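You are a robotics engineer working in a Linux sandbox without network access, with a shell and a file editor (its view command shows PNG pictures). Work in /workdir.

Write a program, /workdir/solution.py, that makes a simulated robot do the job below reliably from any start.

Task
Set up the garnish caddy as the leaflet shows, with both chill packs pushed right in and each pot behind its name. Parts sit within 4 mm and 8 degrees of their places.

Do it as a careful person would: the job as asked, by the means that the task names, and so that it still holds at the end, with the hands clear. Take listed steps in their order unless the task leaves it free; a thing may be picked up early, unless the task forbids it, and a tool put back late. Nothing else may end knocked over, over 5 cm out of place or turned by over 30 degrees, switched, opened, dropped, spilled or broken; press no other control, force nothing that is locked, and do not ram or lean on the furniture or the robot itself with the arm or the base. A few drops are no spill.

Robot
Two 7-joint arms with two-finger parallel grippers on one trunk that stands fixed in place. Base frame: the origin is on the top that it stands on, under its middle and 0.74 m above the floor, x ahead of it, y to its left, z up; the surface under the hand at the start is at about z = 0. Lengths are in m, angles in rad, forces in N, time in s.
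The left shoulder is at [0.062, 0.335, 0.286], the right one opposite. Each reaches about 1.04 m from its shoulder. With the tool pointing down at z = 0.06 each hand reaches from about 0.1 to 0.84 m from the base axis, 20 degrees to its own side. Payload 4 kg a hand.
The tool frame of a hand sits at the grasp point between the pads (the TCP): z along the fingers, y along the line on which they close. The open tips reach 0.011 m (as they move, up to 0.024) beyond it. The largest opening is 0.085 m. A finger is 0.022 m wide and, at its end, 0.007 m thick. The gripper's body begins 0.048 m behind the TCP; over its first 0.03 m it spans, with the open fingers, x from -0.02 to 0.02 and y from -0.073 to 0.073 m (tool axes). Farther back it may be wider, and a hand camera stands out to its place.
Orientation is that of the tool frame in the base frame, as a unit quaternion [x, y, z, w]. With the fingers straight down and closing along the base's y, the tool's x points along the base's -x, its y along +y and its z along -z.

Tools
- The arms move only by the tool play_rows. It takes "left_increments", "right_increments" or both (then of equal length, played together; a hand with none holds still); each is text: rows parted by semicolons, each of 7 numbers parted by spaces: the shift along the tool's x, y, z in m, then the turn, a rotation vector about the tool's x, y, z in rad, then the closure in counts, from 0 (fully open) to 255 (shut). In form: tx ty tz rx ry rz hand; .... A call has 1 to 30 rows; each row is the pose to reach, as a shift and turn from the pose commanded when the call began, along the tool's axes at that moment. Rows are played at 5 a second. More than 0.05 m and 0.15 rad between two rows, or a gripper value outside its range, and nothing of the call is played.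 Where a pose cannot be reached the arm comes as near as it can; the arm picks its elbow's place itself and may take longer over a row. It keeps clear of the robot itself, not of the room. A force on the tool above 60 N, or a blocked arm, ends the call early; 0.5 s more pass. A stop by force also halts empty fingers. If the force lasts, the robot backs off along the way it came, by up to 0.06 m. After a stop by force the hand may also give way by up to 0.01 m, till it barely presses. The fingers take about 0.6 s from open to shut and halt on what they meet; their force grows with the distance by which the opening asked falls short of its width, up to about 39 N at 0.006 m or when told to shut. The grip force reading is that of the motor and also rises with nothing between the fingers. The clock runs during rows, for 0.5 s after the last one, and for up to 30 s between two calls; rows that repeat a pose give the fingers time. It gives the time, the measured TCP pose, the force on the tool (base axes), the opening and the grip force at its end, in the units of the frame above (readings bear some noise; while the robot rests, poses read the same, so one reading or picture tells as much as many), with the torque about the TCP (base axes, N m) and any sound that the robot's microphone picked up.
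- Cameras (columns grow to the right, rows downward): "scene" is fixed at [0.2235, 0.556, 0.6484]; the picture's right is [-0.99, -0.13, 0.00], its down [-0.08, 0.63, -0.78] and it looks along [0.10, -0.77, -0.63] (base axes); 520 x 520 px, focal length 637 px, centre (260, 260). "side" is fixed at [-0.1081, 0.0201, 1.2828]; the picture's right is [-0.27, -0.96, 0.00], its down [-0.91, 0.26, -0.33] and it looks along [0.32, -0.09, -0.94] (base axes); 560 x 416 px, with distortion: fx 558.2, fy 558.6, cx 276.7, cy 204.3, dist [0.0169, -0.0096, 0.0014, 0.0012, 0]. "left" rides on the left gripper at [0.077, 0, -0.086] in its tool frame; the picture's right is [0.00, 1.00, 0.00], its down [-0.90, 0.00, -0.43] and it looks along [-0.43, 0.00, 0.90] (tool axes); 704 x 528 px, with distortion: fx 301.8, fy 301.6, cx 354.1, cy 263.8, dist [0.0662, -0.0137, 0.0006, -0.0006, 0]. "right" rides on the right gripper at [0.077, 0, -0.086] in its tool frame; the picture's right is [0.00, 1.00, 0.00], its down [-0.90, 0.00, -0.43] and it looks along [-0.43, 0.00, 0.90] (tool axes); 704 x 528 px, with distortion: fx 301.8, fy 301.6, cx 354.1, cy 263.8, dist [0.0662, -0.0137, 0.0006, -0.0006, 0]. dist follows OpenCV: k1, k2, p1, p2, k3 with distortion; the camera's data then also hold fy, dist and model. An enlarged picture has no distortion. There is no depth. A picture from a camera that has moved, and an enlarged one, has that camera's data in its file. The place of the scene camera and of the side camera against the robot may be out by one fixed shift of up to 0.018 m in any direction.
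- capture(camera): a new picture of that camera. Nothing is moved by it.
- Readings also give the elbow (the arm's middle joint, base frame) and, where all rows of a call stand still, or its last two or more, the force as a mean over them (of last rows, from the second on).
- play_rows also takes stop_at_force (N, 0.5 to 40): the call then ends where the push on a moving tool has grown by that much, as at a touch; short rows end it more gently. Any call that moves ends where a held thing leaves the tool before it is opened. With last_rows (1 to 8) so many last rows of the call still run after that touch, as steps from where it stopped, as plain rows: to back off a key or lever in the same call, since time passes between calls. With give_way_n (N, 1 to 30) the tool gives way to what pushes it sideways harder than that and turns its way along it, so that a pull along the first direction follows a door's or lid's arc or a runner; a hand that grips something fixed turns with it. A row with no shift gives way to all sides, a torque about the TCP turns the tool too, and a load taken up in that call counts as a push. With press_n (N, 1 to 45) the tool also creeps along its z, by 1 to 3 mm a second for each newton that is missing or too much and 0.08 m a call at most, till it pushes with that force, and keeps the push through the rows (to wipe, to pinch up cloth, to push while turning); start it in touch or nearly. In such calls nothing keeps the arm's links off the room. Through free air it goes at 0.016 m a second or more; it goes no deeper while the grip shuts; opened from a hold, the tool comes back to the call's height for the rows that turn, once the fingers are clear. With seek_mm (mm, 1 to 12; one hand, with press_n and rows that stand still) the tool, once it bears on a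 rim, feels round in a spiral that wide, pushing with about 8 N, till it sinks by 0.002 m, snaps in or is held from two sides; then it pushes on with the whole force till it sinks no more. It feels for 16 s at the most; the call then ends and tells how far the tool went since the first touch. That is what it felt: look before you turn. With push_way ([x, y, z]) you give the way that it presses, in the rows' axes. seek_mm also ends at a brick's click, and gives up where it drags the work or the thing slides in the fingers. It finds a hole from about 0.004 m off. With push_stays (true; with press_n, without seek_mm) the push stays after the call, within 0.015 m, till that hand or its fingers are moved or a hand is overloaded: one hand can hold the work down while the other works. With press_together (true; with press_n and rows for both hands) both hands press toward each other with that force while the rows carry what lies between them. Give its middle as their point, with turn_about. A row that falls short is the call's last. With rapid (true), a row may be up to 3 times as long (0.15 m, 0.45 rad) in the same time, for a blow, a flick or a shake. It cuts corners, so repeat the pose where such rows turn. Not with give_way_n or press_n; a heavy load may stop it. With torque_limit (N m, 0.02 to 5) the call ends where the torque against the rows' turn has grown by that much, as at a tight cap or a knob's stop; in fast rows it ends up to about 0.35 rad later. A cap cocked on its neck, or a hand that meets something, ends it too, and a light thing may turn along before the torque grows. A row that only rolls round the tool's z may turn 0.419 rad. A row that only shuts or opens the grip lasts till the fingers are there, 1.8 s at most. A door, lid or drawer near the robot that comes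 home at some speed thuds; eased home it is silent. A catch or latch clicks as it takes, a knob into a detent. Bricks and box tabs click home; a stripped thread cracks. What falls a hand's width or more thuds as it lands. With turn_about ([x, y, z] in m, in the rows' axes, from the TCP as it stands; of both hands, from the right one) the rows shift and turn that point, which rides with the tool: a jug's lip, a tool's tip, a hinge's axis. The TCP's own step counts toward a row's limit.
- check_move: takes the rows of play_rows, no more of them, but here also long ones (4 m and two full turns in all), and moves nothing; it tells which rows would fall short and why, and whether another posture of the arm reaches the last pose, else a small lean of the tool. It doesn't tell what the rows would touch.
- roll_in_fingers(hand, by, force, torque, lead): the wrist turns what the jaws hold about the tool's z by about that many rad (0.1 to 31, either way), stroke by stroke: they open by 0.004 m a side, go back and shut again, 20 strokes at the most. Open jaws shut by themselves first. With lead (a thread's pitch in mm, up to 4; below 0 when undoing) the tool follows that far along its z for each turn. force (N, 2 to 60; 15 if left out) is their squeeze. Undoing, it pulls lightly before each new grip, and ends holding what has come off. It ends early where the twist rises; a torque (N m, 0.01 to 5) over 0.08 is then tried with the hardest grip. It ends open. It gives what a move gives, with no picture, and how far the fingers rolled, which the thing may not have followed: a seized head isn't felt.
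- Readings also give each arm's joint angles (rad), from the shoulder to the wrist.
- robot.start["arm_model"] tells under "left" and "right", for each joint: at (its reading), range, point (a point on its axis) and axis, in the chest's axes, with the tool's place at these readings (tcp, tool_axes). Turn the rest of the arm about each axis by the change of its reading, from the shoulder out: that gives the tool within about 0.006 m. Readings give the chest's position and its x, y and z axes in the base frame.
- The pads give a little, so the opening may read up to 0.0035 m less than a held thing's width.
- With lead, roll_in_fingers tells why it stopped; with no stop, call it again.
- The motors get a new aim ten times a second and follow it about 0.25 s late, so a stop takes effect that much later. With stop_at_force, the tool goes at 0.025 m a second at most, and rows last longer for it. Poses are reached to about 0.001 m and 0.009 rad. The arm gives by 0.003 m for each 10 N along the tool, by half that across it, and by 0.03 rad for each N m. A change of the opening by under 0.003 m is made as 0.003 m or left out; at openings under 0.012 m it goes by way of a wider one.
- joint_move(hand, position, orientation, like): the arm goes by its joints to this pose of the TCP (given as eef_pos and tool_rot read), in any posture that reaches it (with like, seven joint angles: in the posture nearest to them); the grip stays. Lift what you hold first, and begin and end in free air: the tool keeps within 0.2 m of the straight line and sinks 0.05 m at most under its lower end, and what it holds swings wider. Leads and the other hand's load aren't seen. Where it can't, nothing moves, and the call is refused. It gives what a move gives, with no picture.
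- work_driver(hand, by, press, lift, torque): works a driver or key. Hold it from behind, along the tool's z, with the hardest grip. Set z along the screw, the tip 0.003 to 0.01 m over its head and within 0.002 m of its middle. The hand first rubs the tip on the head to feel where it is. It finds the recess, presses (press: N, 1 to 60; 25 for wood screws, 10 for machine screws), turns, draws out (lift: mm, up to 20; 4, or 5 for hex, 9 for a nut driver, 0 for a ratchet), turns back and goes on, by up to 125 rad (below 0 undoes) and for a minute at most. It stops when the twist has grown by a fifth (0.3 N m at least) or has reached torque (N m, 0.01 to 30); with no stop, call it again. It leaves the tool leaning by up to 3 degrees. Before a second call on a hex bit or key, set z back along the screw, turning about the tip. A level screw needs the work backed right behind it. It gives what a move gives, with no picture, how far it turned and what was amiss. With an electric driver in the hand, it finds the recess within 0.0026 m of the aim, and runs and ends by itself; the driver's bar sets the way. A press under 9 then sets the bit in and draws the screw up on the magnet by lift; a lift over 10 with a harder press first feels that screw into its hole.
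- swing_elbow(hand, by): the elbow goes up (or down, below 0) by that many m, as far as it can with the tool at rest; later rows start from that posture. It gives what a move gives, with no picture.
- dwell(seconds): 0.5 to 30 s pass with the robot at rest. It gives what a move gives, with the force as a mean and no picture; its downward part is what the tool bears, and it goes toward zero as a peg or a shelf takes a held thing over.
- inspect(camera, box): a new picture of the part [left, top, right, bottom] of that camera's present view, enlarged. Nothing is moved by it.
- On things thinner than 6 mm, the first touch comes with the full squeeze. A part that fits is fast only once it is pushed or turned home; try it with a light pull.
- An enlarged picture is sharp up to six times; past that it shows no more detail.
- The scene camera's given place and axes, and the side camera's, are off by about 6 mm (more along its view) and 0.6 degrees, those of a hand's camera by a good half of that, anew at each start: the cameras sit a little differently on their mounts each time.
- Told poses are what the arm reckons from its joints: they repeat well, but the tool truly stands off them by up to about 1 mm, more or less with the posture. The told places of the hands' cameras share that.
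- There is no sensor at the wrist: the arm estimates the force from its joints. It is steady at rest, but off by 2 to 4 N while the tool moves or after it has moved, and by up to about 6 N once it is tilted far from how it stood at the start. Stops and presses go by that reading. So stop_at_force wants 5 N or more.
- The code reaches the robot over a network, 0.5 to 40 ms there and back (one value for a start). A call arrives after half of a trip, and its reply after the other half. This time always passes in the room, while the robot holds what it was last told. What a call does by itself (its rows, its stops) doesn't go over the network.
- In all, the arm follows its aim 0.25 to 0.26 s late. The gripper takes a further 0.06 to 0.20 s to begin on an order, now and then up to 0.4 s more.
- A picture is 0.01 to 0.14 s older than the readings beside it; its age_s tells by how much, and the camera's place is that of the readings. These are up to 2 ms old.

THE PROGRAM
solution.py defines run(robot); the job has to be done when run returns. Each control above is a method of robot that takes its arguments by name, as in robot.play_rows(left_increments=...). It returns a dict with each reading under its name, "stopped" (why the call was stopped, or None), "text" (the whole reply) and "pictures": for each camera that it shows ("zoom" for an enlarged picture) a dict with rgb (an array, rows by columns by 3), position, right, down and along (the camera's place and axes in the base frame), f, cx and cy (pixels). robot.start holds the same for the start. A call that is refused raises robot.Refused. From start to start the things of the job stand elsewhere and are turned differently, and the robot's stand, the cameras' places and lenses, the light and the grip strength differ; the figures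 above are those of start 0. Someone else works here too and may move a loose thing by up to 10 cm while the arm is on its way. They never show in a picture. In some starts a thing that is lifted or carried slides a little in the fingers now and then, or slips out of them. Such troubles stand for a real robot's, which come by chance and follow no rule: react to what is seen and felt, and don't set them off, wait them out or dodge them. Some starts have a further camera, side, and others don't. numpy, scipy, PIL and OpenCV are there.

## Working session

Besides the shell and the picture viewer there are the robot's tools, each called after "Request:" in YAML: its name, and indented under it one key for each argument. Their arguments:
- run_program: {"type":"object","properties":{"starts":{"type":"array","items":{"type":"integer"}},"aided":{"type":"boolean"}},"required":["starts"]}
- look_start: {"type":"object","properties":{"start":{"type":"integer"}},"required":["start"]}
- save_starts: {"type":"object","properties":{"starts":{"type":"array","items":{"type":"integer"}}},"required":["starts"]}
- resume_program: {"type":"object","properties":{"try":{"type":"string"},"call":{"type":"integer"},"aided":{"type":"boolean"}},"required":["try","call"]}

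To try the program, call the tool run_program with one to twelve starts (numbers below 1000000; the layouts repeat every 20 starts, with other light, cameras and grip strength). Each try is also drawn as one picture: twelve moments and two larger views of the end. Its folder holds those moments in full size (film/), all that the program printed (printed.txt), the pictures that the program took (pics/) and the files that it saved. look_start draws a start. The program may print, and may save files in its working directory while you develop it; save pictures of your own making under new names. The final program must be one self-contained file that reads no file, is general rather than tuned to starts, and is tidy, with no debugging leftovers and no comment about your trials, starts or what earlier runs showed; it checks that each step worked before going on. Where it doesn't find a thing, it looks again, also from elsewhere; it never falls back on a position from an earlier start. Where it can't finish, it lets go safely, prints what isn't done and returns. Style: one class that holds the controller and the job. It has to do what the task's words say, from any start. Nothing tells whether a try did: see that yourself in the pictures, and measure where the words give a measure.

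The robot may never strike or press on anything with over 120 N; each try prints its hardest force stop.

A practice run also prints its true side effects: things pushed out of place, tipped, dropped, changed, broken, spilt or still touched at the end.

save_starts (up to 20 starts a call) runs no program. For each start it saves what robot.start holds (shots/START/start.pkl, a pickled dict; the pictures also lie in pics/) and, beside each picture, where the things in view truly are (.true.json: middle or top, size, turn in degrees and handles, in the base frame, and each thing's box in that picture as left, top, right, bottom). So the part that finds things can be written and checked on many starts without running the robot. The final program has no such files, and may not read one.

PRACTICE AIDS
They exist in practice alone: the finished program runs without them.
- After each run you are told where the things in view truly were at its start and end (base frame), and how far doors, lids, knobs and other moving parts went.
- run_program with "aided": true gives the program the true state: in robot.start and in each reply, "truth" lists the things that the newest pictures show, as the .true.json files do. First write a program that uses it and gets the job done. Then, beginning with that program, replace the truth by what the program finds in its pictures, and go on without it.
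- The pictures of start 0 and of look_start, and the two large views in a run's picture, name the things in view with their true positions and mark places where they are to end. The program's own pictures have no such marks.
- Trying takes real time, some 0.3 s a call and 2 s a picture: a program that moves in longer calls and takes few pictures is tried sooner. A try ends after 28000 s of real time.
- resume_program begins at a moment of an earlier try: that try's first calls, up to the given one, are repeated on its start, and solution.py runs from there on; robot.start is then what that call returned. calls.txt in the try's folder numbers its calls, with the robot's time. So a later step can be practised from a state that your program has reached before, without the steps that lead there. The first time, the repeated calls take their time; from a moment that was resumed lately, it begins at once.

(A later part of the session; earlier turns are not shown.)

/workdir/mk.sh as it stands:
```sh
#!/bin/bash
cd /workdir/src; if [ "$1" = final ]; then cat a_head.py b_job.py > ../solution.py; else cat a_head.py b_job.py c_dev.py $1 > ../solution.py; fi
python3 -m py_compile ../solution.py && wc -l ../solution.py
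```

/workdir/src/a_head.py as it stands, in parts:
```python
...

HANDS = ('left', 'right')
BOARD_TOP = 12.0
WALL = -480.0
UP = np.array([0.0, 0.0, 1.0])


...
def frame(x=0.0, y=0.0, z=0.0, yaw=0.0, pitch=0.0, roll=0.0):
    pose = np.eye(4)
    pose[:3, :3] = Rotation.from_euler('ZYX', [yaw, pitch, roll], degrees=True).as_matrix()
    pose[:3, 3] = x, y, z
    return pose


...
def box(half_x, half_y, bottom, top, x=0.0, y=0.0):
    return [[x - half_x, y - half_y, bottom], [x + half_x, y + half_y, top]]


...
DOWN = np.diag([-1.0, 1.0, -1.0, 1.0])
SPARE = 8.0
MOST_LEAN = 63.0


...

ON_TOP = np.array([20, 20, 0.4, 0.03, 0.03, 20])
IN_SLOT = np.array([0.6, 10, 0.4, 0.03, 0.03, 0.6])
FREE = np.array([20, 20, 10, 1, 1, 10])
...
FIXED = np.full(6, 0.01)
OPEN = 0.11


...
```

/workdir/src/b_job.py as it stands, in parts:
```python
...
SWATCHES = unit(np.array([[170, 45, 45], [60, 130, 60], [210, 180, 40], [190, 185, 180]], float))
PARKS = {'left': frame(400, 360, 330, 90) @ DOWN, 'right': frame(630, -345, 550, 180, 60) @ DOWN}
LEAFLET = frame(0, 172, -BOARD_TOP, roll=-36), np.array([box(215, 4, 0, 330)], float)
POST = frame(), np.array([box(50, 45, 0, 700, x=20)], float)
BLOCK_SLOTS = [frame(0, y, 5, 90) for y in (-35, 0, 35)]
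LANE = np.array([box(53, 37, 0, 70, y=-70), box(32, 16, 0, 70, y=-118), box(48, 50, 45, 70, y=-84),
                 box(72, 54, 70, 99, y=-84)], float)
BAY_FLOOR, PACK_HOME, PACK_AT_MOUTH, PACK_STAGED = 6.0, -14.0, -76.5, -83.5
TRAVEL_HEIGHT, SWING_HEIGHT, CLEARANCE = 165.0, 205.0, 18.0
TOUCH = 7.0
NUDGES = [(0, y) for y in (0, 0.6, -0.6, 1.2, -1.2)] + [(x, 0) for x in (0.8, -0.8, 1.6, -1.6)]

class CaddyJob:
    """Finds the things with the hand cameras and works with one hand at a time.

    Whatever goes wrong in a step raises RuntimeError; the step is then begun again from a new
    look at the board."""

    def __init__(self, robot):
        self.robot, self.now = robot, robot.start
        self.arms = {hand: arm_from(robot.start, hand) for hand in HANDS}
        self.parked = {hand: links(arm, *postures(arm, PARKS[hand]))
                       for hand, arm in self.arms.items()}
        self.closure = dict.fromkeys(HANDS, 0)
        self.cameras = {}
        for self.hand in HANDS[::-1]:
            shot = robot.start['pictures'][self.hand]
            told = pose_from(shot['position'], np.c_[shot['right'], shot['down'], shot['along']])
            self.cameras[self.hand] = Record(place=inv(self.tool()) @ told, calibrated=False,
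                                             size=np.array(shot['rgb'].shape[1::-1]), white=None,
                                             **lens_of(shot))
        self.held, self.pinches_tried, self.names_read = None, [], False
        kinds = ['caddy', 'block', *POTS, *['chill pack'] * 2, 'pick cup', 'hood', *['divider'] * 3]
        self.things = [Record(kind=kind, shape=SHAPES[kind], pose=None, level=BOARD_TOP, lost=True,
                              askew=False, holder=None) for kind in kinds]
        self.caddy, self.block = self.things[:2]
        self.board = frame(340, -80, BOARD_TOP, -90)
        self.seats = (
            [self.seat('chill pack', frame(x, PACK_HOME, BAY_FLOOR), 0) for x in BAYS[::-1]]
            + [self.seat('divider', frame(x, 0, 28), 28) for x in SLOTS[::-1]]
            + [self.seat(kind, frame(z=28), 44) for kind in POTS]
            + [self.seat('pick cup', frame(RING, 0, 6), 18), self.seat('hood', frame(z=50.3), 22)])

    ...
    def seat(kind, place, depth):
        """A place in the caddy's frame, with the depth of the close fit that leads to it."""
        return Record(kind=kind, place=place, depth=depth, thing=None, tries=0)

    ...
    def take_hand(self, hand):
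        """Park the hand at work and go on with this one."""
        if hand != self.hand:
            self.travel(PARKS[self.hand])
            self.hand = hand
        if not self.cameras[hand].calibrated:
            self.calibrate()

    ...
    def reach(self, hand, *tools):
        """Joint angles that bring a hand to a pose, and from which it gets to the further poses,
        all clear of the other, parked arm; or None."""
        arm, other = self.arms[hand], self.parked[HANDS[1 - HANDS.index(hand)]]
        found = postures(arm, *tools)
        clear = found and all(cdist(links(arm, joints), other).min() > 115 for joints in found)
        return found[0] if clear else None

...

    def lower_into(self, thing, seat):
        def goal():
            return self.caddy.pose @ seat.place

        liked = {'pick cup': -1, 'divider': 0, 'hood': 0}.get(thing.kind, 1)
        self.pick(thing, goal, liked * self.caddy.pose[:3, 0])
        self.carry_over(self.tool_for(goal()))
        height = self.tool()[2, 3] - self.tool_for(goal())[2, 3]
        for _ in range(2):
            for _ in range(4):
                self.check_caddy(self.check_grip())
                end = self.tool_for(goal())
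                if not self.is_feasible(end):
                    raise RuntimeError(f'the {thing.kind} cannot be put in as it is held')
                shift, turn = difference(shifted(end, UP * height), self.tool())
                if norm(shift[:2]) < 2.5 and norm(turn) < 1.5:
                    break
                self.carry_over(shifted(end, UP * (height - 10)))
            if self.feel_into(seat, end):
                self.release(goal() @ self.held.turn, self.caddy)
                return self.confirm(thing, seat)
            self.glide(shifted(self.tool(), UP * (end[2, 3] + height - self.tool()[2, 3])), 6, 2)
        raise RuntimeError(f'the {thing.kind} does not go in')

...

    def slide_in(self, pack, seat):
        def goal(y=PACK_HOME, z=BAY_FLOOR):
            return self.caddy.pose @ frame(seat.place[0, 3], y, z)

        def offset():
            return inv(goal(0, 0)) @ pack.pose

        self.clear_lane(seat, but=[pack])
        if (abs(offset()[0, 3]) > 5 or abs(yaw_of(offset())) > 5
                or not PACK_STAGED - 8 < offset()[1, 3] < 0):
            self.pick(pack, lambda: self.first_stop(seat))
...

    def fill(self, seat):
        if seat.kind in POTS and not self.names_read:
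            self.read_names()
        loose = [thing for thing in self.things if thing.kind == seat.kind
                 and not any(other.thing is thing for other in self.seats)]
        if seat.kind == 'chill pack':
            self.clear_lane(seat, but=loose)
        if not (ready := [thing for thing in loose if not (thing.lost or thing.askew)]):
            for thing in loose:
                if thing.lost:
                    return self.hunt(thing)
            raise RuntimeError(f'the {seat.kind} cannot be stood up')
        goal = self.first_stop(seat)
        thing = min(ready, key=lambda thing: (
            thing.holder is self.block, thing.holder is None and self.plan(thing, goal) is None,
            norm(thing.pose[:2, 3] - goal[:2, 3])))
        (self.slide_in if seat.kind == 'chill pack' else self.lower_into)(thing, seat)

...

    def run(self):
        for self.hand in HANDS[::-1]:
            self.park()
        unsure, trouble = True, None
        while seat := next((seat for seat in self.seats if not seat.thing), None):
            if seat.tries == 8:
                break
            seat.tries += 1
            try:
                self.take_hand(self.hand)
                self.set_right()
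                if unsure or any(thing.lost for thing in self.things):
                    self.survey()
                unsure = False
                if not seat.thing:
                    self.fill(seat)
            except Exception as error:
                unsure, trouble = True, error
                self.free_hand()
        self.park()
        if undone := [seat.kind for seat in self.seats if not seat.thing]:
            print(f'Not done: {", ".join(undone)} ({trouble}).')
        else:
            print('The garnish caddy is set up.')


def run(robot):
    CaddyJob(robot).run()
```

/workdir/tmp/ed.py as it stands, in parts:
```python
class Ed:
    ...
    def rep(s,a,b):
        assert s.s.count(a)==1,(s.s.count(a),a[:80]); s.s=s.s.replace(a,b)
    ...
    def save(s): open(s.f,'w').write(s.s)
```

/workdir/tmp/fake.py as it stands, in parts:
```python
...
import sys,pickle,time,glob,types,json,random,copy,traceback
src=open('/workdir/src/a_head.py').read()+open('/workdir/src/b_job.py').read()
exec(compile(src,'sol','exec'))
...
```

```bash
cd /workdir && grep -h '!!' runs/018*/log.txt runs/016*/log.txt | grep -v 'slipped\|not to be seen' | sed 's/.*!! *//' | sort | uniq -c; for r in 217 226 219 220 224 209; do echo == $r; grep -B3 -A5 -m1 -E '!!.*(met something|not between|not where)' runs/018_start$r/log.txt | cut -c1-150 | grep -v '> free_hand\|> survey'; done
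```

```text
      1 move_out RuntimeError('the divider is not where it was') 
      2 move_out RuntimeError('the fingers did not close on the divider') 
      1 move_out RuntimeError('the olive pot is not where it was') 
      1 move_out RuntimeError('the onion pot is not where it was') 
      1 pick RuntimeError('the chill pack is not between the fingers')
      1 pick RuntimeError('the fingers met something over the cherry pot')
      1 pick RuntimeError('the fingers met something over the chill pack')
      2 pick RuntimeError('the fingers met something over the chill pack') 
      1 pick RuntimeError('the hood is not between the fingers') 
      1 pick RuntimeError('the lemon pot is not between the fingers')
      1 pick RuntimeError('the lemon pot is not between the fingers') 
      1 pick RuntimeError('the olive pot is not between the fingers') 
      1 put_down RuntimeError('the chill pack cannot be set down as it is held')
      1 put_down RuntimeError('the divider cannot be set down as it is held') 
      1 views_round Exception('DEV CAP')
== 217
[43 96s]   note_rest pick cup [ 463.06 -196.49   12.      0.01    0.      0.  ] tilt 0 upright None true-est [-0.1  0.5  0. ] tilt 0
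[43 96s]  > pick left chill pack
[49 116s]   feel touch, short [0.2, 0.5, -14.1]
[49 116s]   !!  pick RuntimeError('the fingers met something over the chill pack') 
[54 131s]    upd chill pack [ 261.83 -216.68   11.98  -96.59] was [ 275.07 -282.88   11.92  -94.22]
[54 131s] > fill left chill pack
[54 131s]  > pick left chill pack
== 226
[131 243s]   check_grip chill pack  [0.92, 0.92] true-est [ 0.2  0.1 -0.7] tilt 0
[136 252s]  > pick right chill pack
[139 260s]   feel touch, short [0.2, -0.7, -13.5]
[139 260s]   !!  pick RuntimeError('the fingers met something over the chill pack') 
[144 276s]    upd chill pack [244.38 -51.93  11.91 -90.63] was [277.3   10.19  11.73 -89.98]
[144 276s] > fill right chill pack
[144 276s]  > pick right chill pack
== 219
[389 760s]  sits_in cherry pot True [ 0.86  0.11 -0.13 -0.1  -0.31 -0.11] sup 0.94/0.62
[389 760s] > fill left olive pot
[389 760s]  > pick left olive pot
[397 773s]   !!  pick RuntimeError('the olive pot is not between the fingers') 
[402 783s]    upd olive pot [237.5   59.23  11.99  77.96] was [239.95 110.3   11.97  75.08]
[402 783s] > fill left olive pot
[402 783s]  > pick left olive pot
== 220
[503 892s]  sits_in pick cup True [-0.14  1.73  1.09  0.22 -0.72  0.91] sup 0.83/0.78
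[503 892s] > fill left hood
[503 892s]  > pick left hood
[513 909s]   !!  pick RuntimeError('the hood is not between the fingers') 
[518 924s]    upd hood [ 446.38 -181.77   12.06   90.75] was [466.57 -85.29  12.29  91.88]
[518 924s] > fill left hood
[518 924s]  > pick left hood
== 224
[338 605s]  sits_in olive pot True [ 0.24  0.19 -0.08 -0.14 -0.46  0.12] sup 0.92/0.62
[338 605s] > fill right lemon pot
[338 605s]  > pick right lemon pot
[348 625s]   !!  pick RuntimeError('the lemon pot is not between the fingers') 
[353 641s]    upd lemon pot [249.87 143.24  12.     3.88] was [192.58 145.21  12.03   4.76]
[353 641s] > fill right lemon pot
[353 641s]  > pick right lemon pot
== 209
[424 799s] > make_room right onion pot
[424 799s]  way_out onion pot cpu 2.4 ('right', 'w', 48, 'lean 32', 'tool', array([ 349.83,  -37.88,  117.68,    3.95,   30.48, -169.59]), 'grip', arr
[424 799s]  > move_out right onion pot
[430 826s]   !!  move_out RuntimeError('the onion pot is not where it was') 
[432 829s] > hunt right onion pot
[432 829s]  > views_round right
[449 871s]  sits_in onion pot False [-0.97 -0.29  0.83  0.05 -0.23 -0.19] sup 0.24/1.00
[449 871s]  fallen_pose 5 views [345.32 -34.08  90.55  -0.84  -0.24  -0.19] cpu 5.0
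```

```bash
cd /workdir && cp -r src src_v17 && ./mk.sh
```

```text
1980 ../solution.py
```

Request:
run_program:
  starts: [210,404,370,379,323,407,300,416,350,438,382,402]

```text
start 210: the program ran to its end; ended at 749 s after 420 calls; force stops 0; side effects: none; picture: runs/028_start210/film.png
truly, at the start (base frame, m): chill pack middle [0.275, -0.282, 0.02], turned -94.0 degrees; chill pack middle [0.393, -0.284, 0.02], turned -86.0 degrees; divider middle [0.415, 0.175, 0.039], turned 0.0 degrees; divider middle [0.45, 0.175, 0.039], turned 0.0 degrees; divider middle [0.485, 0.175, 0.039], turned 0.0 degrees; cherry pot middle [0.317, 0.19, 0.037], turned -84.0 degrees; olive pot middle [0.24, 0.11, 0.037], turned -105.0 degrees; lemon pot middle [0.243, 0.195, 0.037], turned -85.0 degrees; onion pot middle [0.33, 0.117, 0.037], turned -98.0 degrees; clear hood middle [0.471, -0.008, 0.042], turned 93.0 degrees; pick cup middle [0.203, -0.008, 0.046], turned -33.0 degrees; divider block middle [0.45, 0.175, 0.022], turned -90.0 degrees; garnish caddy middle [0.36, -0.068, 0.04], turned -90.0 degrees; caddy leaflet middle [0.625, -0.055, 0.133], turned -90.0 degrees; grey prep board middle [0.355, -0.055, 0.006], turned -90.0 degrees
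truly, at the end (base frame, m): chill pack middle [0.346, -0.1, 0.026], turned -90.0 degrees; chill pack middle [0.346, 0.009, 0.026], turned -90.0 degrees; divider middle [0.361, -0.099, 0.062], turned -90.0 degrees; divider middle [0.36, -0.045, 0.062], turned -90.0 degrees; divider middle [0.361, 0.009, 0.062], turned -90.0 degrees; cherry pot middle [0.36, 0.035, 0.065], turned 90.0 degrees; olive pot middle [0.361, -0.018, 0.065], turned -180.0 degrees; lemon pot middle [0.36, -0.072, 0.065], turned 180.0 degrees; onion pot middle [0.36, -0.126, 0.065], turned -90.0 degrees; clear hood middle [0.361, -0.046, 0.092], turned 90.0 degrees; pick cup middle [0.361, -0.185, 0.052], turned -64.0 degrees; divider block middle [0.45, 0.175, 0.022], turned -90.0 degrees
The garnish caddy is set up.

start 404: the program ran to its end; ended at 829 s after 463 calls; force stops 0; side effects: none; picture: runs/028_start404/film.png
truly, at the start (base frame, m): chill pack middle [0.225, -0.332, 0.02], turned -94.0 degrees; chill pack middle [0.343, -0.334, 0.02], turned -86.0 degrees; divider middle [0.365, 0.125, 0.039], turned 0.0 degrees; divider middle [0.4, 0.125, 0.039], turned 0.0 degrees; divider middle [0.435, 0.125, 0.039], turned 0.0 degrees; cherry pot middle [0.285, 0.145, 0.037], turned -80.0 degrees; olive pot middle [0.19, 0.06, 0.037], turned -105.0 degrees; lemon pot middle [0.193, 0.145, 0.037], turned -85.0 degrees; onion pot middle [0.28, 0.067, 0.037], turned -98.0 degrees; clear hood middle [0.417, -0.085, 0.042], turned -88.0 degrees; pick cup middle [0.179, -0.102, 0.046], turned 72.0 degrees; caddy leaflet middle [0.575, -0.105, 0.133], turned -90.0 degrees; garnish caddy middle [0.31, -0.118, 0.04], turned -90.0 degrees; divider block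 middle [0.4, 0.125, 0.022], turned -90.0 degrees; grey prep board middle [0.305, -0.105, 0.006], turned -90.0 degrees
truly, at the end (base frame, m): chill pack middle [0.296, -0.15, 0.026], turned -90.0 degrees; chill pack middle [0.296, -0.041, 0.026], turned -90.0 degrees; divider middle [0.311, -0.149, 0.062], turned -90.0 degrees; divider middle [0.311, -0.095, 0.062], turned -90.0 degrees; divider middle [0.311, -0.042, 0.062], turned -90.0 degrees; cherry pot middle [0.311, -0.015, 0.065], turned -90.0 degrees; olive pot middle [0.311, -0.07, 0.065], turned -90.0 degrees; lemon pot middle [0.31, -0.123, 0.065], turned 180.0 degrees; onion pot middle [0.31, -0.176, 0.065], turned 90.0 degrees; clear hood middle [0.311, -0.095, 0.092], turned -90.0 degrees; pick cup middle [0.311, -0.235, 0.052], turned 91.0 degrees; divider block middle [0.4, 0.125, 0.022], turned -90.0 degrees
The garnish caddy is set up.

start 370: the program ran to its end; ended at 619 s after 373 calls; force stops 0; side effects: none; picture: runs/028_start370/film.png
truly, at the start (base frame, m): chill pack middle [0.275, -0.282, 0.02], turned -94.0 degrees; chill pack middle [0.393, -0.284, 0.02], turned -86.0 degrees; divider middle [0.415, 0.175, 0.039], turned 0.0 degrees; divider middle [0.45, 0.175, 0.039], turned 0.0 degrees; divider middle [0.485, 0.175, 0.039], turned 0.0 degrees; cherry pot middle [0.317, 0.19, 0.037], turned -84.0 degrees; olive pot middle [0.24, 0.11, 0.037], turned -105.0 degrees; lemon pot middle [0.243, 0.195, 0.037], turned -85.0 degrees; onion pot middle [0.33, 0.117, 0.037], turned -98.0 degrees; clear hood middle [0.471, -0.008, 0.042], turned 93.0 degrees; pick cup middle [0.203, -0.008, 0.046], turned -33.0 degrees; garnish caddy middle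 [0.36, -0.068, 0.04], turned -90.0 degrees; grey prep board middle [0.355, -0.055, 0.006], turned -90.0 degrees; divider block middle [0.45, 0.175, 0.022], turned -90.0 degrees; caddy leaflet middle [0.625, -0.055, 0.133], turned -90.0 degrees
truly, at the end (base frame, m): chill pack middle [0.346, -0.1, 0.026], turned -90.0 degrees; chill pack middle [0.346, 0.01, 0.026], turned -90.0 degrees; divider middle [0.36, -0.099, 0.062], turned -90.0 degrees; divider middle [0.36, -0.045, 0.062], turned -90.0 degrees; divider middle [0.36, 0.009, 0.062], turned -90.0 degrees; cherry pot middle [0.36, 0.035, 0.065], turned 90.0 degrees; olive pot middle [0.36, -0.018, 0.065], turned 180.0 degrees; lemon pot middle [0.36, -0.072, 0.065], turned 180.0 degrees; onion pot middle [0.36, -0.125, 0.065], turned -90.0 degrees; clear hood middle [0.361, -0.045, 0.092], turned 90.0 degrees; pick cup middle [0.36, -0.185, 0.052], turned -64.0 degrees; divider block middle [0.45, 0.175, 0.022], turned -90.0 degrees
The garnish caddy is set up.

start 379: the program ran to its end; ended at 626 s after 373 calls; force stops 0; side effects: none; picture: runs/028_start379/film.png
truly, at the start (base frame, m): chill pack middle [0.275, -0.282, 0.02], turned -94.0 degrees; chill pack middle [0.403, -0.319, 0.02], turned -100.0 degrees; divider middle [0.415, 0.175, 0.039], turned 0.0 degrees; divider middle [0.45, 0.175, 0.039], turned 0.0 degrees; divider middle [0.485, 0.175, 0.039], turned 0.0 degrees; cherry pot middle [0.335, 0.195, 0.037], turned -80.0 degrees; olive pot middle [0.24, 0.11, 0.037], turned -105.0 degrees; lemon pot middle [0.243, 0.195, 0.037], turned -85.0 degrees; onion pot middle [0.33, 0.117, 0.037], turned -98.0 degrees; clear hood middle [0.467, -0.035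, 0.042], turned -88.0 degrees; pick cup middle [0.484, -0.3, 0.046], turned 3.0 degrees; divider block middle [0.45, 0.175, 0.022], turned -90.0 degrees; garnish caddy middle [0.36, -0.068, 0.04], turned -90.0 degrees; caddy leaflet middle [0.625, -0.055, 0.133], turned -90.0 degrees; grey prep board middle [0.355, -0.055, 0.006], turned -90.0 degrees
truly, at the end (base frame, m): chill pack middle [0.346, -0.1, 0.026], turned -90.0 degrees; chill pack middle [0.346, 0.009, 0.026], turned -90.0 degrees; divider middle [0.36, -0.098, 0.062], turned -90.0 degrees; divider middle [0.36, -0.045, 0.062], turned -90.0 degrees; divider middle [0.36, 0.009, 0.062], turned -90.0 degrees; cherry pot middle [0.361, 0.034, 0.065], turned 180.0 degrees; olive pot middle [0.36, -0.018, 0.065], turned -180.0 degrees; lemon pot middle [0.36, -0.072, 0.065], turned -180.0 degrees; onion pot middle [0.36, -0.125, 0.065], turned -90.0 degrees; clear hood middle [0.361, -0.045, 0.092], turned -90.0 degrees; pick cup middle [0.36, -0.185, 0.052], turned 33.0 degrees; divider block middle [0.45, 0.175, 0.022], turned -90.0 degrees
The garnish caddy is set up.

start 323: the program ran to its end; ended at 728 s after 434 calls; force stops 0; side effects: none; picture: runs/028_start323/film.png
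truly, at the start (base frame, m): chill pack middle [0.268, -0.286, 0.02], turned -22.0 degrees; chill pack middle [0.393, -0.284, 0.02], turned -86.0 degrees; divider middle [0.415, 0.175, 0.039], turned 0.0 degrees; divider middle [0.45, 0.175, 0.039], turned 0.0 degrees; divider middle [0.485, 0.175, 0.039], turned 0.0 degrees; cherry pot middle [0.325, 0.213, 0.037], turned -156.0 degrees; olive pot middle [0.24, 0.11, 0.037], turned -105.0 degrees; lemon pot middle [0.243, 0.195, 0.037], turned -85.0 degrees; onion pot middle [0.33, 0.117, 0.037], turned -98.0 degrees; clear hood middle [0.467, -0.035, 0.042], turned -88.0 degrees; pick cup middle [0.484, -0.304, 0.046], turned -44.0 degrees; garnish caddy middle [0.36, -0.068, 0.04], turned -90.0 degrees; caddy leaflet middle [0.625, -0.055, 0.133], turned -90.0 degrees; divider block middle [0.45, 0.175, 0.022], turned -90.0 degrees; grey prep board middle [0.355, -0.055, 0.006], turned -90.0 degrees
truly, at the end (base frame, m): chill pack middle [0.346, 0.009, 0.026], turned -90.0 degrees; chill pack middle [0.345, -0.099, 0.026], turned -90.0 degrees; divider middle [0.36, -0.098, 0.062], turned -90.0 degrees; divider middle [0.36, -0.045, 0.062], turned -90.0 degrees; divider middle [0.361, 0.008, 0.062], turned -90.0 degrees; cherry pot middle [0.36, 0.034, 0.065], turned -180.0 degrees; olive pot middle [0.36, -0.02, 0.065], turned -90.0 degrees; lemon pot middle [0.361, -0.072, 0.065], turned -180.0 degrees; onion pot middle [0.36, -0.126, 0.065], turned -90.0 degrees; clear hood middle [0.36, -0.045, 0.092], turned -90.0 degrees; pick cup middle [0.361, -0.184, 0.052], turned -13.0 degrees; divider block middle [0.45, 0.175, 0.022], turned -90.0 degrees
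The garnish caddy is set up.

start 407: the program ran to its end; ended at 684 s after 396 calls; force stops 0; side effects: none; picture: runs/028_start407/film.png
truly, at the start (base frame, m): chill pack middle [0.275, -0.282, 0.02], turned -94.0 degrees; chill pack middle [0.393, -0.284, 0.02], turned -86.0 degrees; divider middle [0.415, 0.175, 0.039], turned 0.0 degrees; divider middle [0.45, 0.175, 0.039], turned 0.0 degrees; divider middle [0.485, 0.175, 0.039], turned 0.0 degrees; cherry pot middle [0.335, 0.195, 0.037], turned -80.0 degrees; olive pot middle [0.227, 0.125, 0.037], turned 108.0 degrees; lemon pot middle [0.243, 0.195, 0.037], turned -85.0 degrees; onion pot middle [0.33, 0.117, 0.037], turned -98.0 degrees; clear hood middle [0.467, -0.035, 0.042], turned -88.0 degrees; pick cup middle [0.488, -0.202, 0.046], turned -179.0 degrees; divider block middle [0.45, 0.175, 0.022], turned -90.0 degrees; garnish caddy middle [0.36, -0.068, 0.04], turned -90.0 degrees; caddy leaflet middle [0.625, -0.055, 0.133], turned -90.0 degrees; grey prep board middle [0.355, -0.055, 0.006], turned -90.0 degrees
truly, at the end (base frame, m): chill pack middle [0.346, -0.099, 0.026], turned -90.0 degrees; chill pack middle [0.346, 0.01, 0.026], turned -90.0 degrees; divider middle [0.361, -0.099, 0.062], turned -90.0 degrees; divider middle [0.361, -0.045, 0.062], turned -90.0 degrees; divider middle [0.361, 0.009, 0.062], turned -90.0 degrees; cherry pot middle [0.36, 0.035, 0.065], turned 180.0 degrees; olive pot middle [0.361, -0.018, 0.065], turned 90.0 degrees; lemon pot middle [0.361, -0.072, 0.065], turned 180.0 degrees; onion pot middle [0.361, -0.126, 0.065], turned -90.0 degrees; clear hood middle [0.361, -0.044, 0.092], turned -90.0 degrees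; pick cup middle [0.361, -0.185, 0.052], turned -164.0 degrees; divider block middle [0.45, 0.175, 0.022], turned -90.0 degrees
The garnish caddy is set up.

start 300: the program ran to its end; ended at 843 s after 485 calls; force stops 0; side effects: none; picture: runs/028_start300/film.png
truly, at the start (base frame, m): chill pack middle [0.275, -0.332, 0.02], turned -94.0 degrees; chill pack middle [0.393, -0.334, 0.02], turned -86.0 degrees; divider middle [0.415, 0.125, 0.039], turned 0.0 degrees; divider middle [0.45, 0.125, 0.039], turned 0.0 degrees; divider middle [0.485, 0.125, 0.039], turned 0.0 degrees; cherry pot middle [0.335, 0.145, 0.037], turned -80.0 degrees; olive pot middle [0.257, 0.042, 0.037], turned -56.0 degrees; lemon pot middle [0.243, 0.145, 0.037], turned -85.0 degrees; onion pot middle [0.33, 0.067, 0.037], turned -98.0 degrees; clear hood middle [0.467, -0.085, 0.042], turned -88.0 degrees; pick cup middle [0.25, -0.161, 0.046], turned 166.0 degrees; divider block middle [0.45, 0.125, 0.022], turned -90.0 degrees; garnish caddy middle [0.36, -0.118, 0.04], turned -90.0 degrees; grey prep board middle [0.355, -0.105, 0.006], turned -90.0 degrees; caddy leaflet middle [0.625, -0.105, 0.133], turned -90.0 degrees
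truly, at the end (base frame, m): chill pack middle [0.346, -0.149, 0.026], turned -90.0 degrees; chill pack middle [0.346, -0.041, 0.026], turned -90.0 degrees; divider middle [0.361, -0.148, 0.062], turned -90.0 degrees; divider middle [0.361, -0.095, 0.062], turned -90.0 degrees; divider middle [0.361, -0.041, 0.062], turned -90.0 degrees; cherry pot middle [0.361, -0.015, 0.065], turned -180.0 degrees; olive pot middle [0.361, -0.069, 0.065], turned 0.0 degrees; lemon pot middle [0.36, -0.122, 0.065], turned -90.0 degrees; onion pot middle [0.361, -0.176, 0.065], turned -90.0 degrees; clear hood middle [0.361, -0.094, 0.092], turned -90.0 degrees; pick cup middle [0.36, -0.235, 0.052], turned -143.0 degrees; divider block middle [0.45, 0.125, 0.022], turned -90.0 degrees
The garnish caddy is set up.

start 416: the program ran to its end; ended at 605 s after 374 calls; force stops 0; side effects: none; picture: runs/028_start416/film.png
truly, at the start (base frame, m): chill pack middle [0.275, -0.282, 0.02], turned -94.0 degrees; chill pack middle [0.393, -0.284, 0.02], turned -86.0 degrees; divider middle [0.415, 0.175, 0.039], turned 0.0 degrees; divider middle [0.45, 0.175, 0.039], turned 0.0 degrees; divider middle [0.485, 0.175, 0.039], turned 0.0 degrees; cherry pot middle [0.335, 0.195, 0.037], turned -80.0 degrees; olive pot middle [0.24, 0.11, 0.037], turned -105.0 degrees; lemon pot middle [0.257, 0.211, 0.037], turned 152.0 degrees; onion pot middle [0.33, 0.117, 0.037], turned -98.0 degrees; clear hood middle [0.467, -0.035, 0.042], turned -88.0 degrees; pick cup middle [0.487, -0.344, 0.046], turned -87.0 degrees; caddy leaflet middle [0.625, -0.055, 0.133], turned -90.0 degrees; garnish caddy middle [0.36, -0.068, 0.04], turned -90.0 degrees; divider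 block middle [0.45, 0.175, 0.022], turned -90.0 degrees; grey prep board middle [0.355, -0.055, 0.006], turned -90.0 degrees
truly, at the end (base frame, m): chill pack middle [0.346, -0.099, 0.026], turned -90.0 degrees; chill pack middle [0.346, 0.009, 0.026], turned -90.0 degrees; divider middle [0.36, -0.098, 0.062], turned -90.0 degrees; divider middle [0.36, -0.045, 0.062], turned -90.0 degrees; divider middle [0.36, 0.009, 0.062], turned -90.0 degrees; cherry pot middle [0.36, 0.035, 0.065], turned -180.0 degrees; olive pot middle [0.361, -0.018, 0.065], turned 180.0 degrees; lemon pot middle [0.361, -0.072, 0.065], turned 90.0 degrees; onion pot middle [0.361, -0.126, 0.065], turned -90.0 degrees; clear hood middle [0.361, -0.045, 0.092], turned -90.0 degrees; pick cup middle [0.361, -0.185, 0.052], turned -51.0 degrees; divider block middle [0.45, 0.175, 0.022], turned -90.0 degrees
The garnish caddy is set up.

start 350: the program ran to its end; ended at 620 s after 383 calls; force stops 0; side effects: none; picture: runs/028_start350/film.png
truly, at the start (base frame, m): chill pack middle [0.275, -0.282, 0.02], turned -94.0 degrees; chill pack middle [0.393, -0.284, 0.02], turned -86.0 degrees; divider middle [0.415, 0.175, 0.039], turned 0.0 degrees; divider middle [0.45, 0.175, 0.039], turned 0.0 degrees; divider middle [0.485, 0.175, 0.039], turned 0.0 degrees; cherry pot middle [0.317, 0.19, 0.037], turned -84.0 degrees; olive pot middle [0.24, 0.11, 0.037], turned -105.0 degrees; lemon pot middle [0.243, 0.195, 0.037], turned -85.0 degrees; onion pot middle [0.33, 0.117, 0.037], turned -98.0 degrees; clear hood middle [0.471, -0.008, 0.042], turned 93.0 degrees; pick cup middle [0.203, -0.008, 0.046], turned -33.0 degrees; divider block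 middle [0.45, 0.175, 0.022], turned -90.0 degrees; garnish caddy middle [0.36, -0.068, 0.04], turned -90.0 degrees; caddy leaflet middle [0.625, -0.055, 0.133], turned -90.0 degrees; grey prep board middle [0.355, -0.055, 0.006], turned -90.0 degrees
truly, at the end (base frame, m): chill pack middle [0.346, -0.1, 0.026], turned -90.0 degrees; chill pack middle [0.346, 0.009, 0.026], turned -90.0 degrees; divider middle [0.36, -0.098, 0.062], turned -90.0 degrees; divider middle [0.361, -0.045, 0.062], turned -90.0 degrees; divider middle [0.361, 0.008, 0.062], turned -90.0 degrees; cherry pot middle [0.36, 0.035, 0.065], turned 90.0 degrees; olive pot middle [0.36, -0.018, 0.065], turned -180.0 degrees; lemon pot middle [0.36, -0.072, 0.065], turned 179.0 degrees; onion pot middle [0.361, -0.124, 0.065], turned -90.0 degrees; clear hood middle [0.361, -0.046, 0.092], turned 90.0 degrees; pick cup middle [0.36, -0.184, 0.052], turned -64.0 degrees; divider block middle [0.449, 0.175, 0.022], turned -91.0 degrees
The garnish caddy is set up.

start 438: the program ran to its end; ended at 650 s after 401 calls; force stops 0; side effects: none; picture: runs/028_start438/film.png
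truly, at the start (base frame, m): chill pack middle [0.275, -0.282, 0.02], turned -94.0 degrees; chill pack middle [0.393, -0.284, 0.02], turned -86.0 degrees; divider middle [0.415, 0.175, 0.039], turned 0.0 degrees; divider middle [0.45, 0.175, 0.039], turned 0.0 degrees; divider middle [0.485, 0.175, 0.039], turned 0.0 degrees; cherry pot middle [0.335, 0.195, 0.037], turned -80.0 degrees; olive pot middle [0.24, 0.11, 0.037], turned -105.0 degrees; lemon pot middle [0.243, 0.195, 0.037], turned -85.0 degrees; onion pot middle [0.33, 0.117, 0.037], turned -98.0 degrees; clear hood middle [0.467, -0.035, 0.042], turned -88.0 degrees; pick cup middle [0.293, -0.084, 0.046], turned -24.0 degrees; caddy leaflet middle [0.625, -0.055, 0.133], turned -90.0 degrees; garnish caddy middle [0.36, -0.068, 0.04], turned -90.0 degrees; divider block middle [0.45, 0.175, 0.022], turned -90.0 degrees; grey prep board middle [0.355, -0.055, 0.006], turned -90.0 degrees
truly, at the end (base frame, m): chill pack middle [0.346, -0.099, 0.026], turned -90.0 degrees; chill pack middle [0.346, 0.009, 0.026], turned -90.0 degrees; divider middle [0.361, -0.098, 0.062], turned -90.0 degrees; divider middle [0.36, -0.045, 0.062], turned -90.0 degrees; divider middle [0.36, 0.009, 0.062], turned -90.0 degrees; cherry pot middle [0.36, 0.035, 0.065], turned 180.0 degrees; olive pot middle [0.36, -0.019, 0.065], turned -180.0 degrees; lemon pot middle [0.36, -0.071, 0.065], turned 180.0 degrees; onion pot middle [0.36, -0.125, 0.065], turned -90.0 degrees; clear hood middle [0.361, -0.044, 0.092], turned -90.0 degrees; pick cup middle [0.361, -0.185, 0.052], turned -19.0 degrees; divider block middle [0.45, 0.175, 0.022], turned -90.0 degrees
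The garnish caddy is set up.

start 382: the program ran to its end; ended at 661 s after 404 calls; force stops 0; side effects: none; picture: runs/028_start382/film.png
truly, at the start (base frame, m): chill pack middle [0.225, -0.282, 0.02], turned -94.0 degrees; chill pack middle [0.344, -0.33, 0.02], turned 5.0 degrees; divider middle [0.365, 0.175, 0.039], turned 0.0 degrees; divider middle [0.4, 0.175, 0.039], turned 0.0 degrees; divider middle [0.435, 0.175, 0.039], turned 0.0 degrees; cherry pot middle [0.285, 0.195, 0.037], turned -80.0 degrees; olive pot middle [0.172, 0.093, 0.037], turned -176.0 degrees; lemon pot middle [0.195, 0.176, 0.037], turned 141.0 degrees; onion pot middle [0.28, 0.117, 0.037], turned -98.0 degrees; clear hood middle [0.417, -0.035, 0.042], turned -88.0 degrees; pick cup middle [0.201, -0.129, 0.046], turned -152.0 degrees; caddy leaflet middle [0.575, -0.055, 0.133], turned -90.0 degrees; divider block middle [0.4, 0.175, 0.022], turned -90.0 degrees; garnish caddy middle [0.31, -0.068, 0.04], turned -90.0 degrees; grey prep board middle [0.305, -0.055, 0.006], turned -90.0 degrees
truly, at the end (base frame, m): chill pack middle [0.296, -0.099, 0.026], turned -90.0 degrees; chill pack middle [0.297, 0.009, 0.026], turned -90.0 degrees; divider middle [0.311, -0.098, 0.062], turned -90.0 degrees; divider middle [0.311, -0.044, 0.062], turned -90.0 degrees; divider middle [0.31, 0.008, 0.062], turned 90.0 degrees; cherry pot middle [0.311, 0.035, 0.065], turned 180.0 degrees; olive pot middle [0.31, -0.018, 0.065], turned 90.0 degrees; lemon pot middle [0.311, -0.072, 0.065], turned 90.0 degrees; onion pot middle [0.31, -0.125, 0.065], turned 90.0 degrees; clear hood middle [0.311, -0.044, 0.092], turned -90.0 degrees; pick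 cup middle [0.311, -0.185, 0.052], turned -146.0 degrees; divider block middle [0.4, 0.175, 0.022], turned -90.0 degrees
The garnish caddy is set up.

start 402: the program ran to its end; ended at 651 s after 395 calls; force stops 0; side effects: none; picture: runs/028_start402/film.png
truly, at the start (base frame, m): chill pack middle [0.225, -0.282, 0.02], turned -94.0 degrees; chill pack middle [0.344, -0.33, 0.02], turned 5.0 degrees; divider middle [0.365, 0.175, 0.039], turned 0.0 degrees; divider middle [0.4, 0.175, 0.039], turned 0.0 degrees; divider middle [0.435, 0.175, 0.039], turned 0.0 degrees; cherry pot middle [0.285, 0.195, 0.037], turned -80.0 degrees; olive pot middle [0.172, 0.093, 0.037], turned -176.0 degrees; lemon pot middle [0.195, 0.176, 0.037], turned 141.0 degrees; onion pot middle [0.28, 0.117, 0.037], turned -98.0 degrees; clear hood middle [0.417, -0.035, 0.042], turned -88.0 degrees; pick cup middle [0.201, -0.129, 0.046], turned -152.0 degrees; caddy leaflet middle [0.575, -0.055, 0.133], turned -90.0 degrees; divider block middle [0.4, 0.175, 0.022], turned -90.0 degrees; garnish caddy middle [0.31, -0.068, 0.04], turned -90.0 degrees; grey prep board middle [0.305, -0.055, 0.006], turned -90.0 degrees
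truly, at the end (base frame, m): chill pack middle [0.296, -0.1, 0.026], turned -90.0 degrees; chill pack middle [0.296, 0.009, 0.026], turned -91.0 degrees; divider middle [0.31, -0.098, 0.062], turned -90.0 degrees; divider middle [0.311, -0.045, 0.062], turned -90.0 degrees; divider middle [0.31, 0.009, 0.062], turned 90.0 degrees; cherry pot middle [0.31, 0.035, 0.065], turned -180.0 degrees; olive pot middle [0.31, -0.018, 0.065], turned 90.0 degrees; lemon pot middle [0.311, -0.072, 0.065], turned 90.0 degrees; onion pot middle [0.31, -0.126, 0.065], turned 90.0 degrees; clear hood middle [0.311, -0.045, 0.092], turned -90.0 degrees; pick cup middle [0.31, -0.185, 0.052], turned -140.0 degrees; divider block middle [0.4, 0.175, 0.022], turned -90.0 degrees
The garnish caddy is set up.
```

```bash
cd /workdir && diff -q src src_v17; for d in runs/028*; do echo "$d refused $(grep -c REFUSED $d/log.txt) slips $(grep -c 'slipped out' $d/log.txt) slid $(grep -c SLID $d/log.txt) rounds $(grep -c '> views_round' $d/log.txt) names $(grep read_names $d/log.txt | cut -d'[' -f3)"; grep '!!' $d/log.txt | sed 's/  */ /g' | cut -c1-120; done; ls runs/028_start404 runs/028_start404/film
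```

```text
runs/028_start210 refused 0 slips 1 slid 3 rounds 1 names -80.4, -26.8, 26.8, 80.4]
[233 407s] !! fill RuntimeError('the cherry pot slipped out of the fingers') 
[311 564s] !! pick RuntimeError('the fingers met something over the lemon pot') 
runs/028_start300 refused 0 slips 2 slid 4 rounds 2 names -80.4, -26.8, 26.8, 80.4]
[245 406s] !! fill RuntimeError('the divider slipped out of the fingers') 
[338 590s] !! fill RuntimeError('the olive pot slipped out of the fingers') 
runs/028_start323 refused 0 slips 1 slid 4 rounds 1 names -80.4, -26.8, 26.8, 80.4]
[36 94s] !! put_down RuntimeError('the chill pack slipped out of the fingers') 
runs/028_start350 refused 0 slips 0 slid 4 rounds 0 names -80.4, -26.8, 26.8, 80.4]
runs/028_start370 refused 0 slips 0 slid 0 rounds 0 names -80.4, -26.8, 26.8, 80.4]
runs/028_start379 refused 0 slips 0 slid 2 rounds 0 names -80.4, -26.8, 26.8, 80.4]
runs/028_start382 refused 0 slips 0 slid 2 rounds 0 names -80.4, -26.8, 26.8, 80.4]
runs/028_start402 refused 0 slips 0 slid 3 rounds 0 names -80.4, -26.8, 26.8, 80.4]
runs/028_start404 refused 0 slips 1 slid 3 rounds 2 names -80.4, -26.8, 26.8, 80.4]
[122 241s] !! put_down RuntimeError('the chill pack slipped out of the fingers') 
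[150 327s] !! pick RuntimeError('the fingers met something over the chill pack') 
runs/028_start407 refused 0 slips 1 slid 1 rounds 1 names -80.4, -26.8, 26.8, 80.4]
[36 93s] !! put_down RuntimeError('the chill pack slipped out of the fingers') 
runs/028_start416 refused 0 slips 0 slid 0 rounds 0 names -80.4, -26.8, 26.8, 80.4]
runs/028_start438 refused 0 slips 0 slid 2 rounds 0 names -80.4, -26.8, 26.8, 80.4]
runs/028_start404:
calls.txt
film
film.png
log.txt
pics
printed.txt
q.pkl
solution.py
states.pkl

runs/028_start404/film:
00_0s.png
01_28s.png
02_76s.png
03_118s.png
04_148s.png
05_190s.png
06_241s.png
07_310s.png
08_390s.png
09_539s.png
10_673s.png
11_829s.png
```

View /workdir/runs/028_start404/film.png

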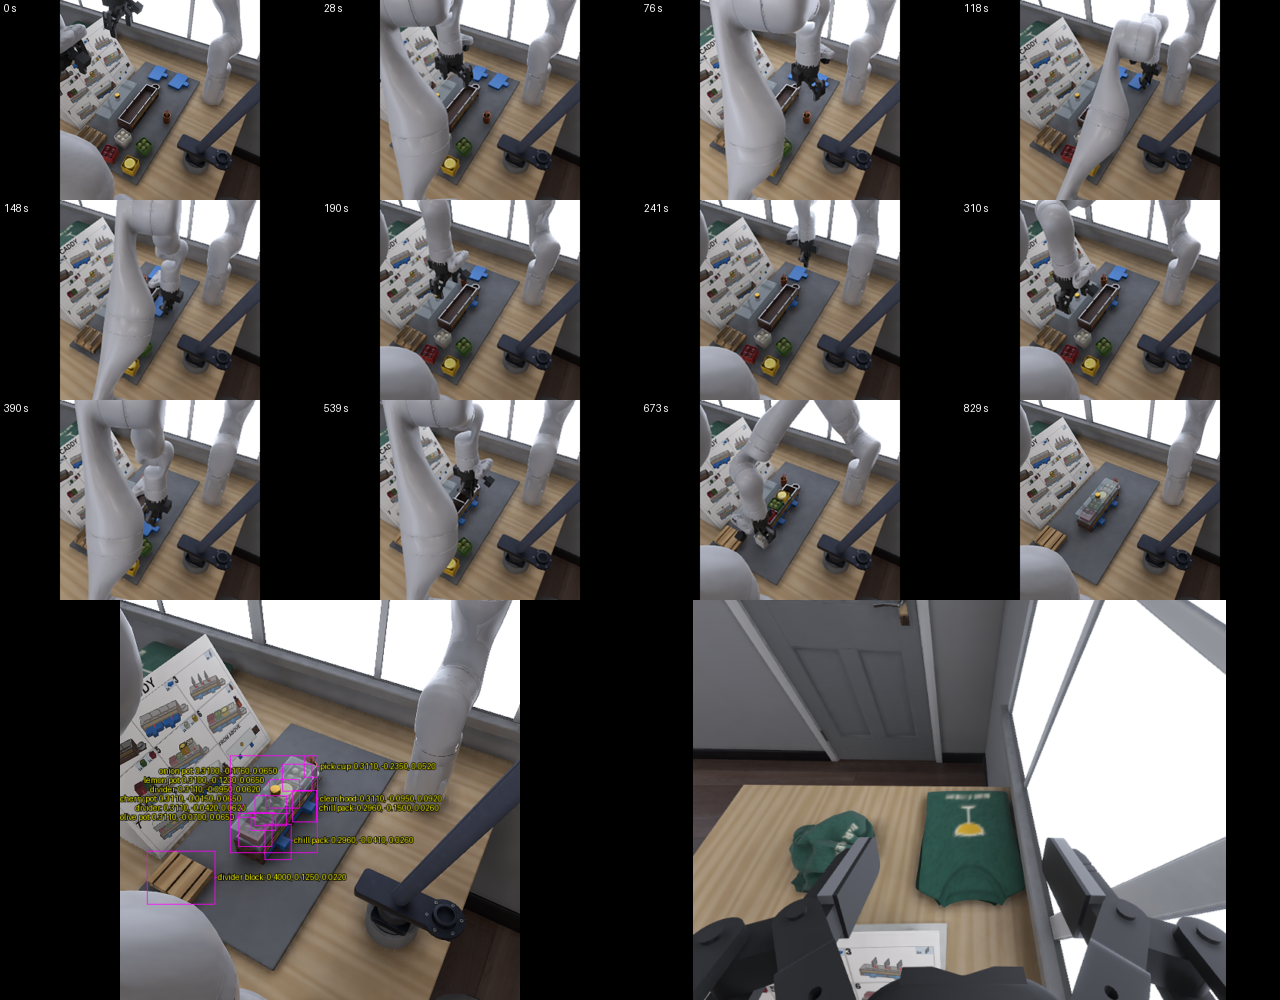

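```bash
cd /workdir/tmp && cat > e53.py <<'E'
from ed import Ed
a=Ed('a_head.py')
a.rep('''HANDS = ('left', 'right')
BOARD_TOP = 12.0
WALL = -480.0
''','''HANDS = ('left', 'right')
OTHER_HAND = dict(zip(HANDS, HANDS[::-1]))
BOARD_TOP = 12.0
WALL = -480.0  # the y beyond which no part of an arm may go
''')
a.rep('''SPARE = 8.0
MOST_LEAN = 63.0
''','''SPARE = 8.0  # how much wider than a thing the fingers open round it
MOST_LEAN = 63.0
''')
a.rep('''
ON_TOP = np.array([20''','''
# How far a fit may shift a thing along, and turn it about, the three axes.
ON_TOP = np.array([20''')
a.rep('''OPEN = 0.11
''','''OPEN = 0.11  # the least openness of a pot's or cup's mouth
''')
a.save()
b=Ed('b_job.py')
b.rep('''PARKS = {'left':''','''FIRST_LOOK = frame(340, -80, BOARD_TOP, -90)
PARKS = {'left':''')
b.rep('''LEAFLET = frame(0, 172''','''# Room that is left free: behind the board, round the camera post, and before a bay.
LEAFLET = frame(0, 172''')
b.rep('''BLOCK_SLOTS = [frame(0, y, 5, 90) for y in (-35, 0, 35)]
LANE = np.array([box(53, 37, 0, 70, y=-70), box(32, 16, 0, 70, y=-118), box(48, 50, 45, 70, y=-84),
                 box(72, 54, 70, 99, y=-84)], float)
''','''LANE = np.array([box(53, 37, 0, 70, y=-70), box(32, 16, 0, 70, y=-118), box(48, 50, 45, 70, y=-84),
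                 box(72, 54, 70, 99, y=-84)], float)
BLOCK_SLOTS = [frame(0, y, 5, 90) for y in (-35, 0, 35)]
''')
b.rep('''TOUCH = 7.0
''','''TOUCH = 7.0  # newtons
MOST_TRIES = 10
''')
b.rep("        self.board = frame(340, -80, BOARD_TOP, -90)\n","        self.board = FIRST_LOOK\n")
b.rep("self.parked[HANDS[1 - HANDS.index(hand)]]","self.parked[OTHER_HAND[hand]]")
b.rep('''    Whatever goes wrong in a step raises RuntimeError; the step is then begun again from a new
    look at the board."""''','''    A check that fails raises RuntimeError; the step is then begun again from a new look at the
    board, every third time with the other hand's camera."""''')
b.rep("            if seat.tries == 8:\n","            if seat.tries == MOST_TRIES:\n")
b.rep("                self.take_hand(self.hand)\n","                self.take_hand(self.hand if seat.tries % 3 else OTHER_HAND[self.hand])\n")
b.rep('''    def lower_into(self, thing, seat):
''','''    def lower_into(self, thing, seat):
        """Take a thing, line it up over its seat as it is held, and set it in."""
''')
b.rep('''    def slide_in(self, pack, seat):
''','''    def slide_in(self, pack, seat):
        """Set a chill pack before its bay, take it anew and push it right in."""
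''')
b.rep('''    def fill(self, seat):
''','''    def fill(self, seat):
        """Put the handiest thing of its kind into a seat."""
''')
b.rep('''    def run(self):
''','''    def run(self):
        """Fill the seats in the leaflet's order."""
''')
b.save()
E
python3 e53.py && cd .. && ./mk.sh final && awk 'length>100' solution.py; python3 - <<'E'
import ast,re,collections
s=open('/workdir/solution.py').read(); t=ast.parse(s)
defs=[n.name for n in ast.walk(t) if isinstance(n,(ast.FunctionDef,ast.ClassDef))]+[x.id for n in t.body if isinstance(n,ast.Assign) for g in n.targets for x in ast.walk(g) if isinstance(x,ast.Name)]+[(a.asname or a.name) for n in t.body if isinstance(n,(ast.Import,ast.ImportFrom)) for a in n.names]
print('unused:',[d for d in defs if len(re.findall(r'\b'+d+r'\b',s))<2 and d!='__init__'])
for f in ast.walk(t):
    if isinstance(f,ast.FunctionDef):
        st={x.id for x in ast.walk(f) if isinstance(x,ast.Name) and isinstance(x.ctx,ast.Store)}|{a.arg for a in f.args.args}; ld={x.id for x in ast.walk(f) if isinstance(x,ast.Name) and isinstance(x.ctx,ast.Load)}
        if st-ld-{'_'}: print(f.name,st-ld-{'_'})
print('classes',[n.name for n in ast.walk(t) if isinstance(n,ast.ClassDef)],'open(' in s,'truth' in s)
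E
cd tmp; python3 fake.py 7 0.1 0.2 3 8 12 | grep -v -E "^ +(move|drop|moved)" | cut -c1-150; cd ..; cp -r src src_v18; tail -32 solution.py
```

```text
1887 ../solution.py
unused: []
plate_poses {'shape'}
classes ['CaddyJob'] False False
== 3 The garnish caddy is set up. calls 321 pics 166 cpu 23
     HIT floor [361. 161.  29. 160.   0. 180.]
== 8 The garnish caddy is set up. calls 203 pics 126 cpu 9
== 12 The garnish caddy is set up. calls 291 pics 161 cpu 14
     HIT floor [ 249. -141.   39.  -99.   29.  163.]
     HIT hand caddy -1.6 [ 249. -141.   37.  -99.   29.  163.]
     HIT floor [ 249. -141.   37.  -99.   29.  163.]
        with contextlib.suppress(RuntimeError, self.robot.Refused):
            self.travel(PARKS[self.hand])

    def run(self):
        """Fill the seats in the leaflet's order."""
        for self.hand in HANDS[::-1]:
            self.park()
        unsure, trouble = True, None
        while seat := next((seat for seat in self.seats if not seat.thing), None):
            if seat.tries == MOST_TRIES:
                break
            seat.tries += 1
            try:
                self.take_hand(self.hand if seat.tries % 3 else OTHER_HAND[self.hand])
                self.set_right()
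                if unsure or any(thing.lost for thing in self.things):
                    self.survey()
                unsure = False
                if not seat.thing:
                    self.fill(seat)
            except Exception as error:
                unsure, trouble = True, error
                self.free_hand()
        self.park()
        if undone := [seat.kind for seat in self.seats if not seat.thing]:
            print(f'Not done: {", ".join(undone)} ({trouble}).')
        else:
            print('The garnish caddy is set up.')


def run(robot):
    CaddyJob(robot).run()
```

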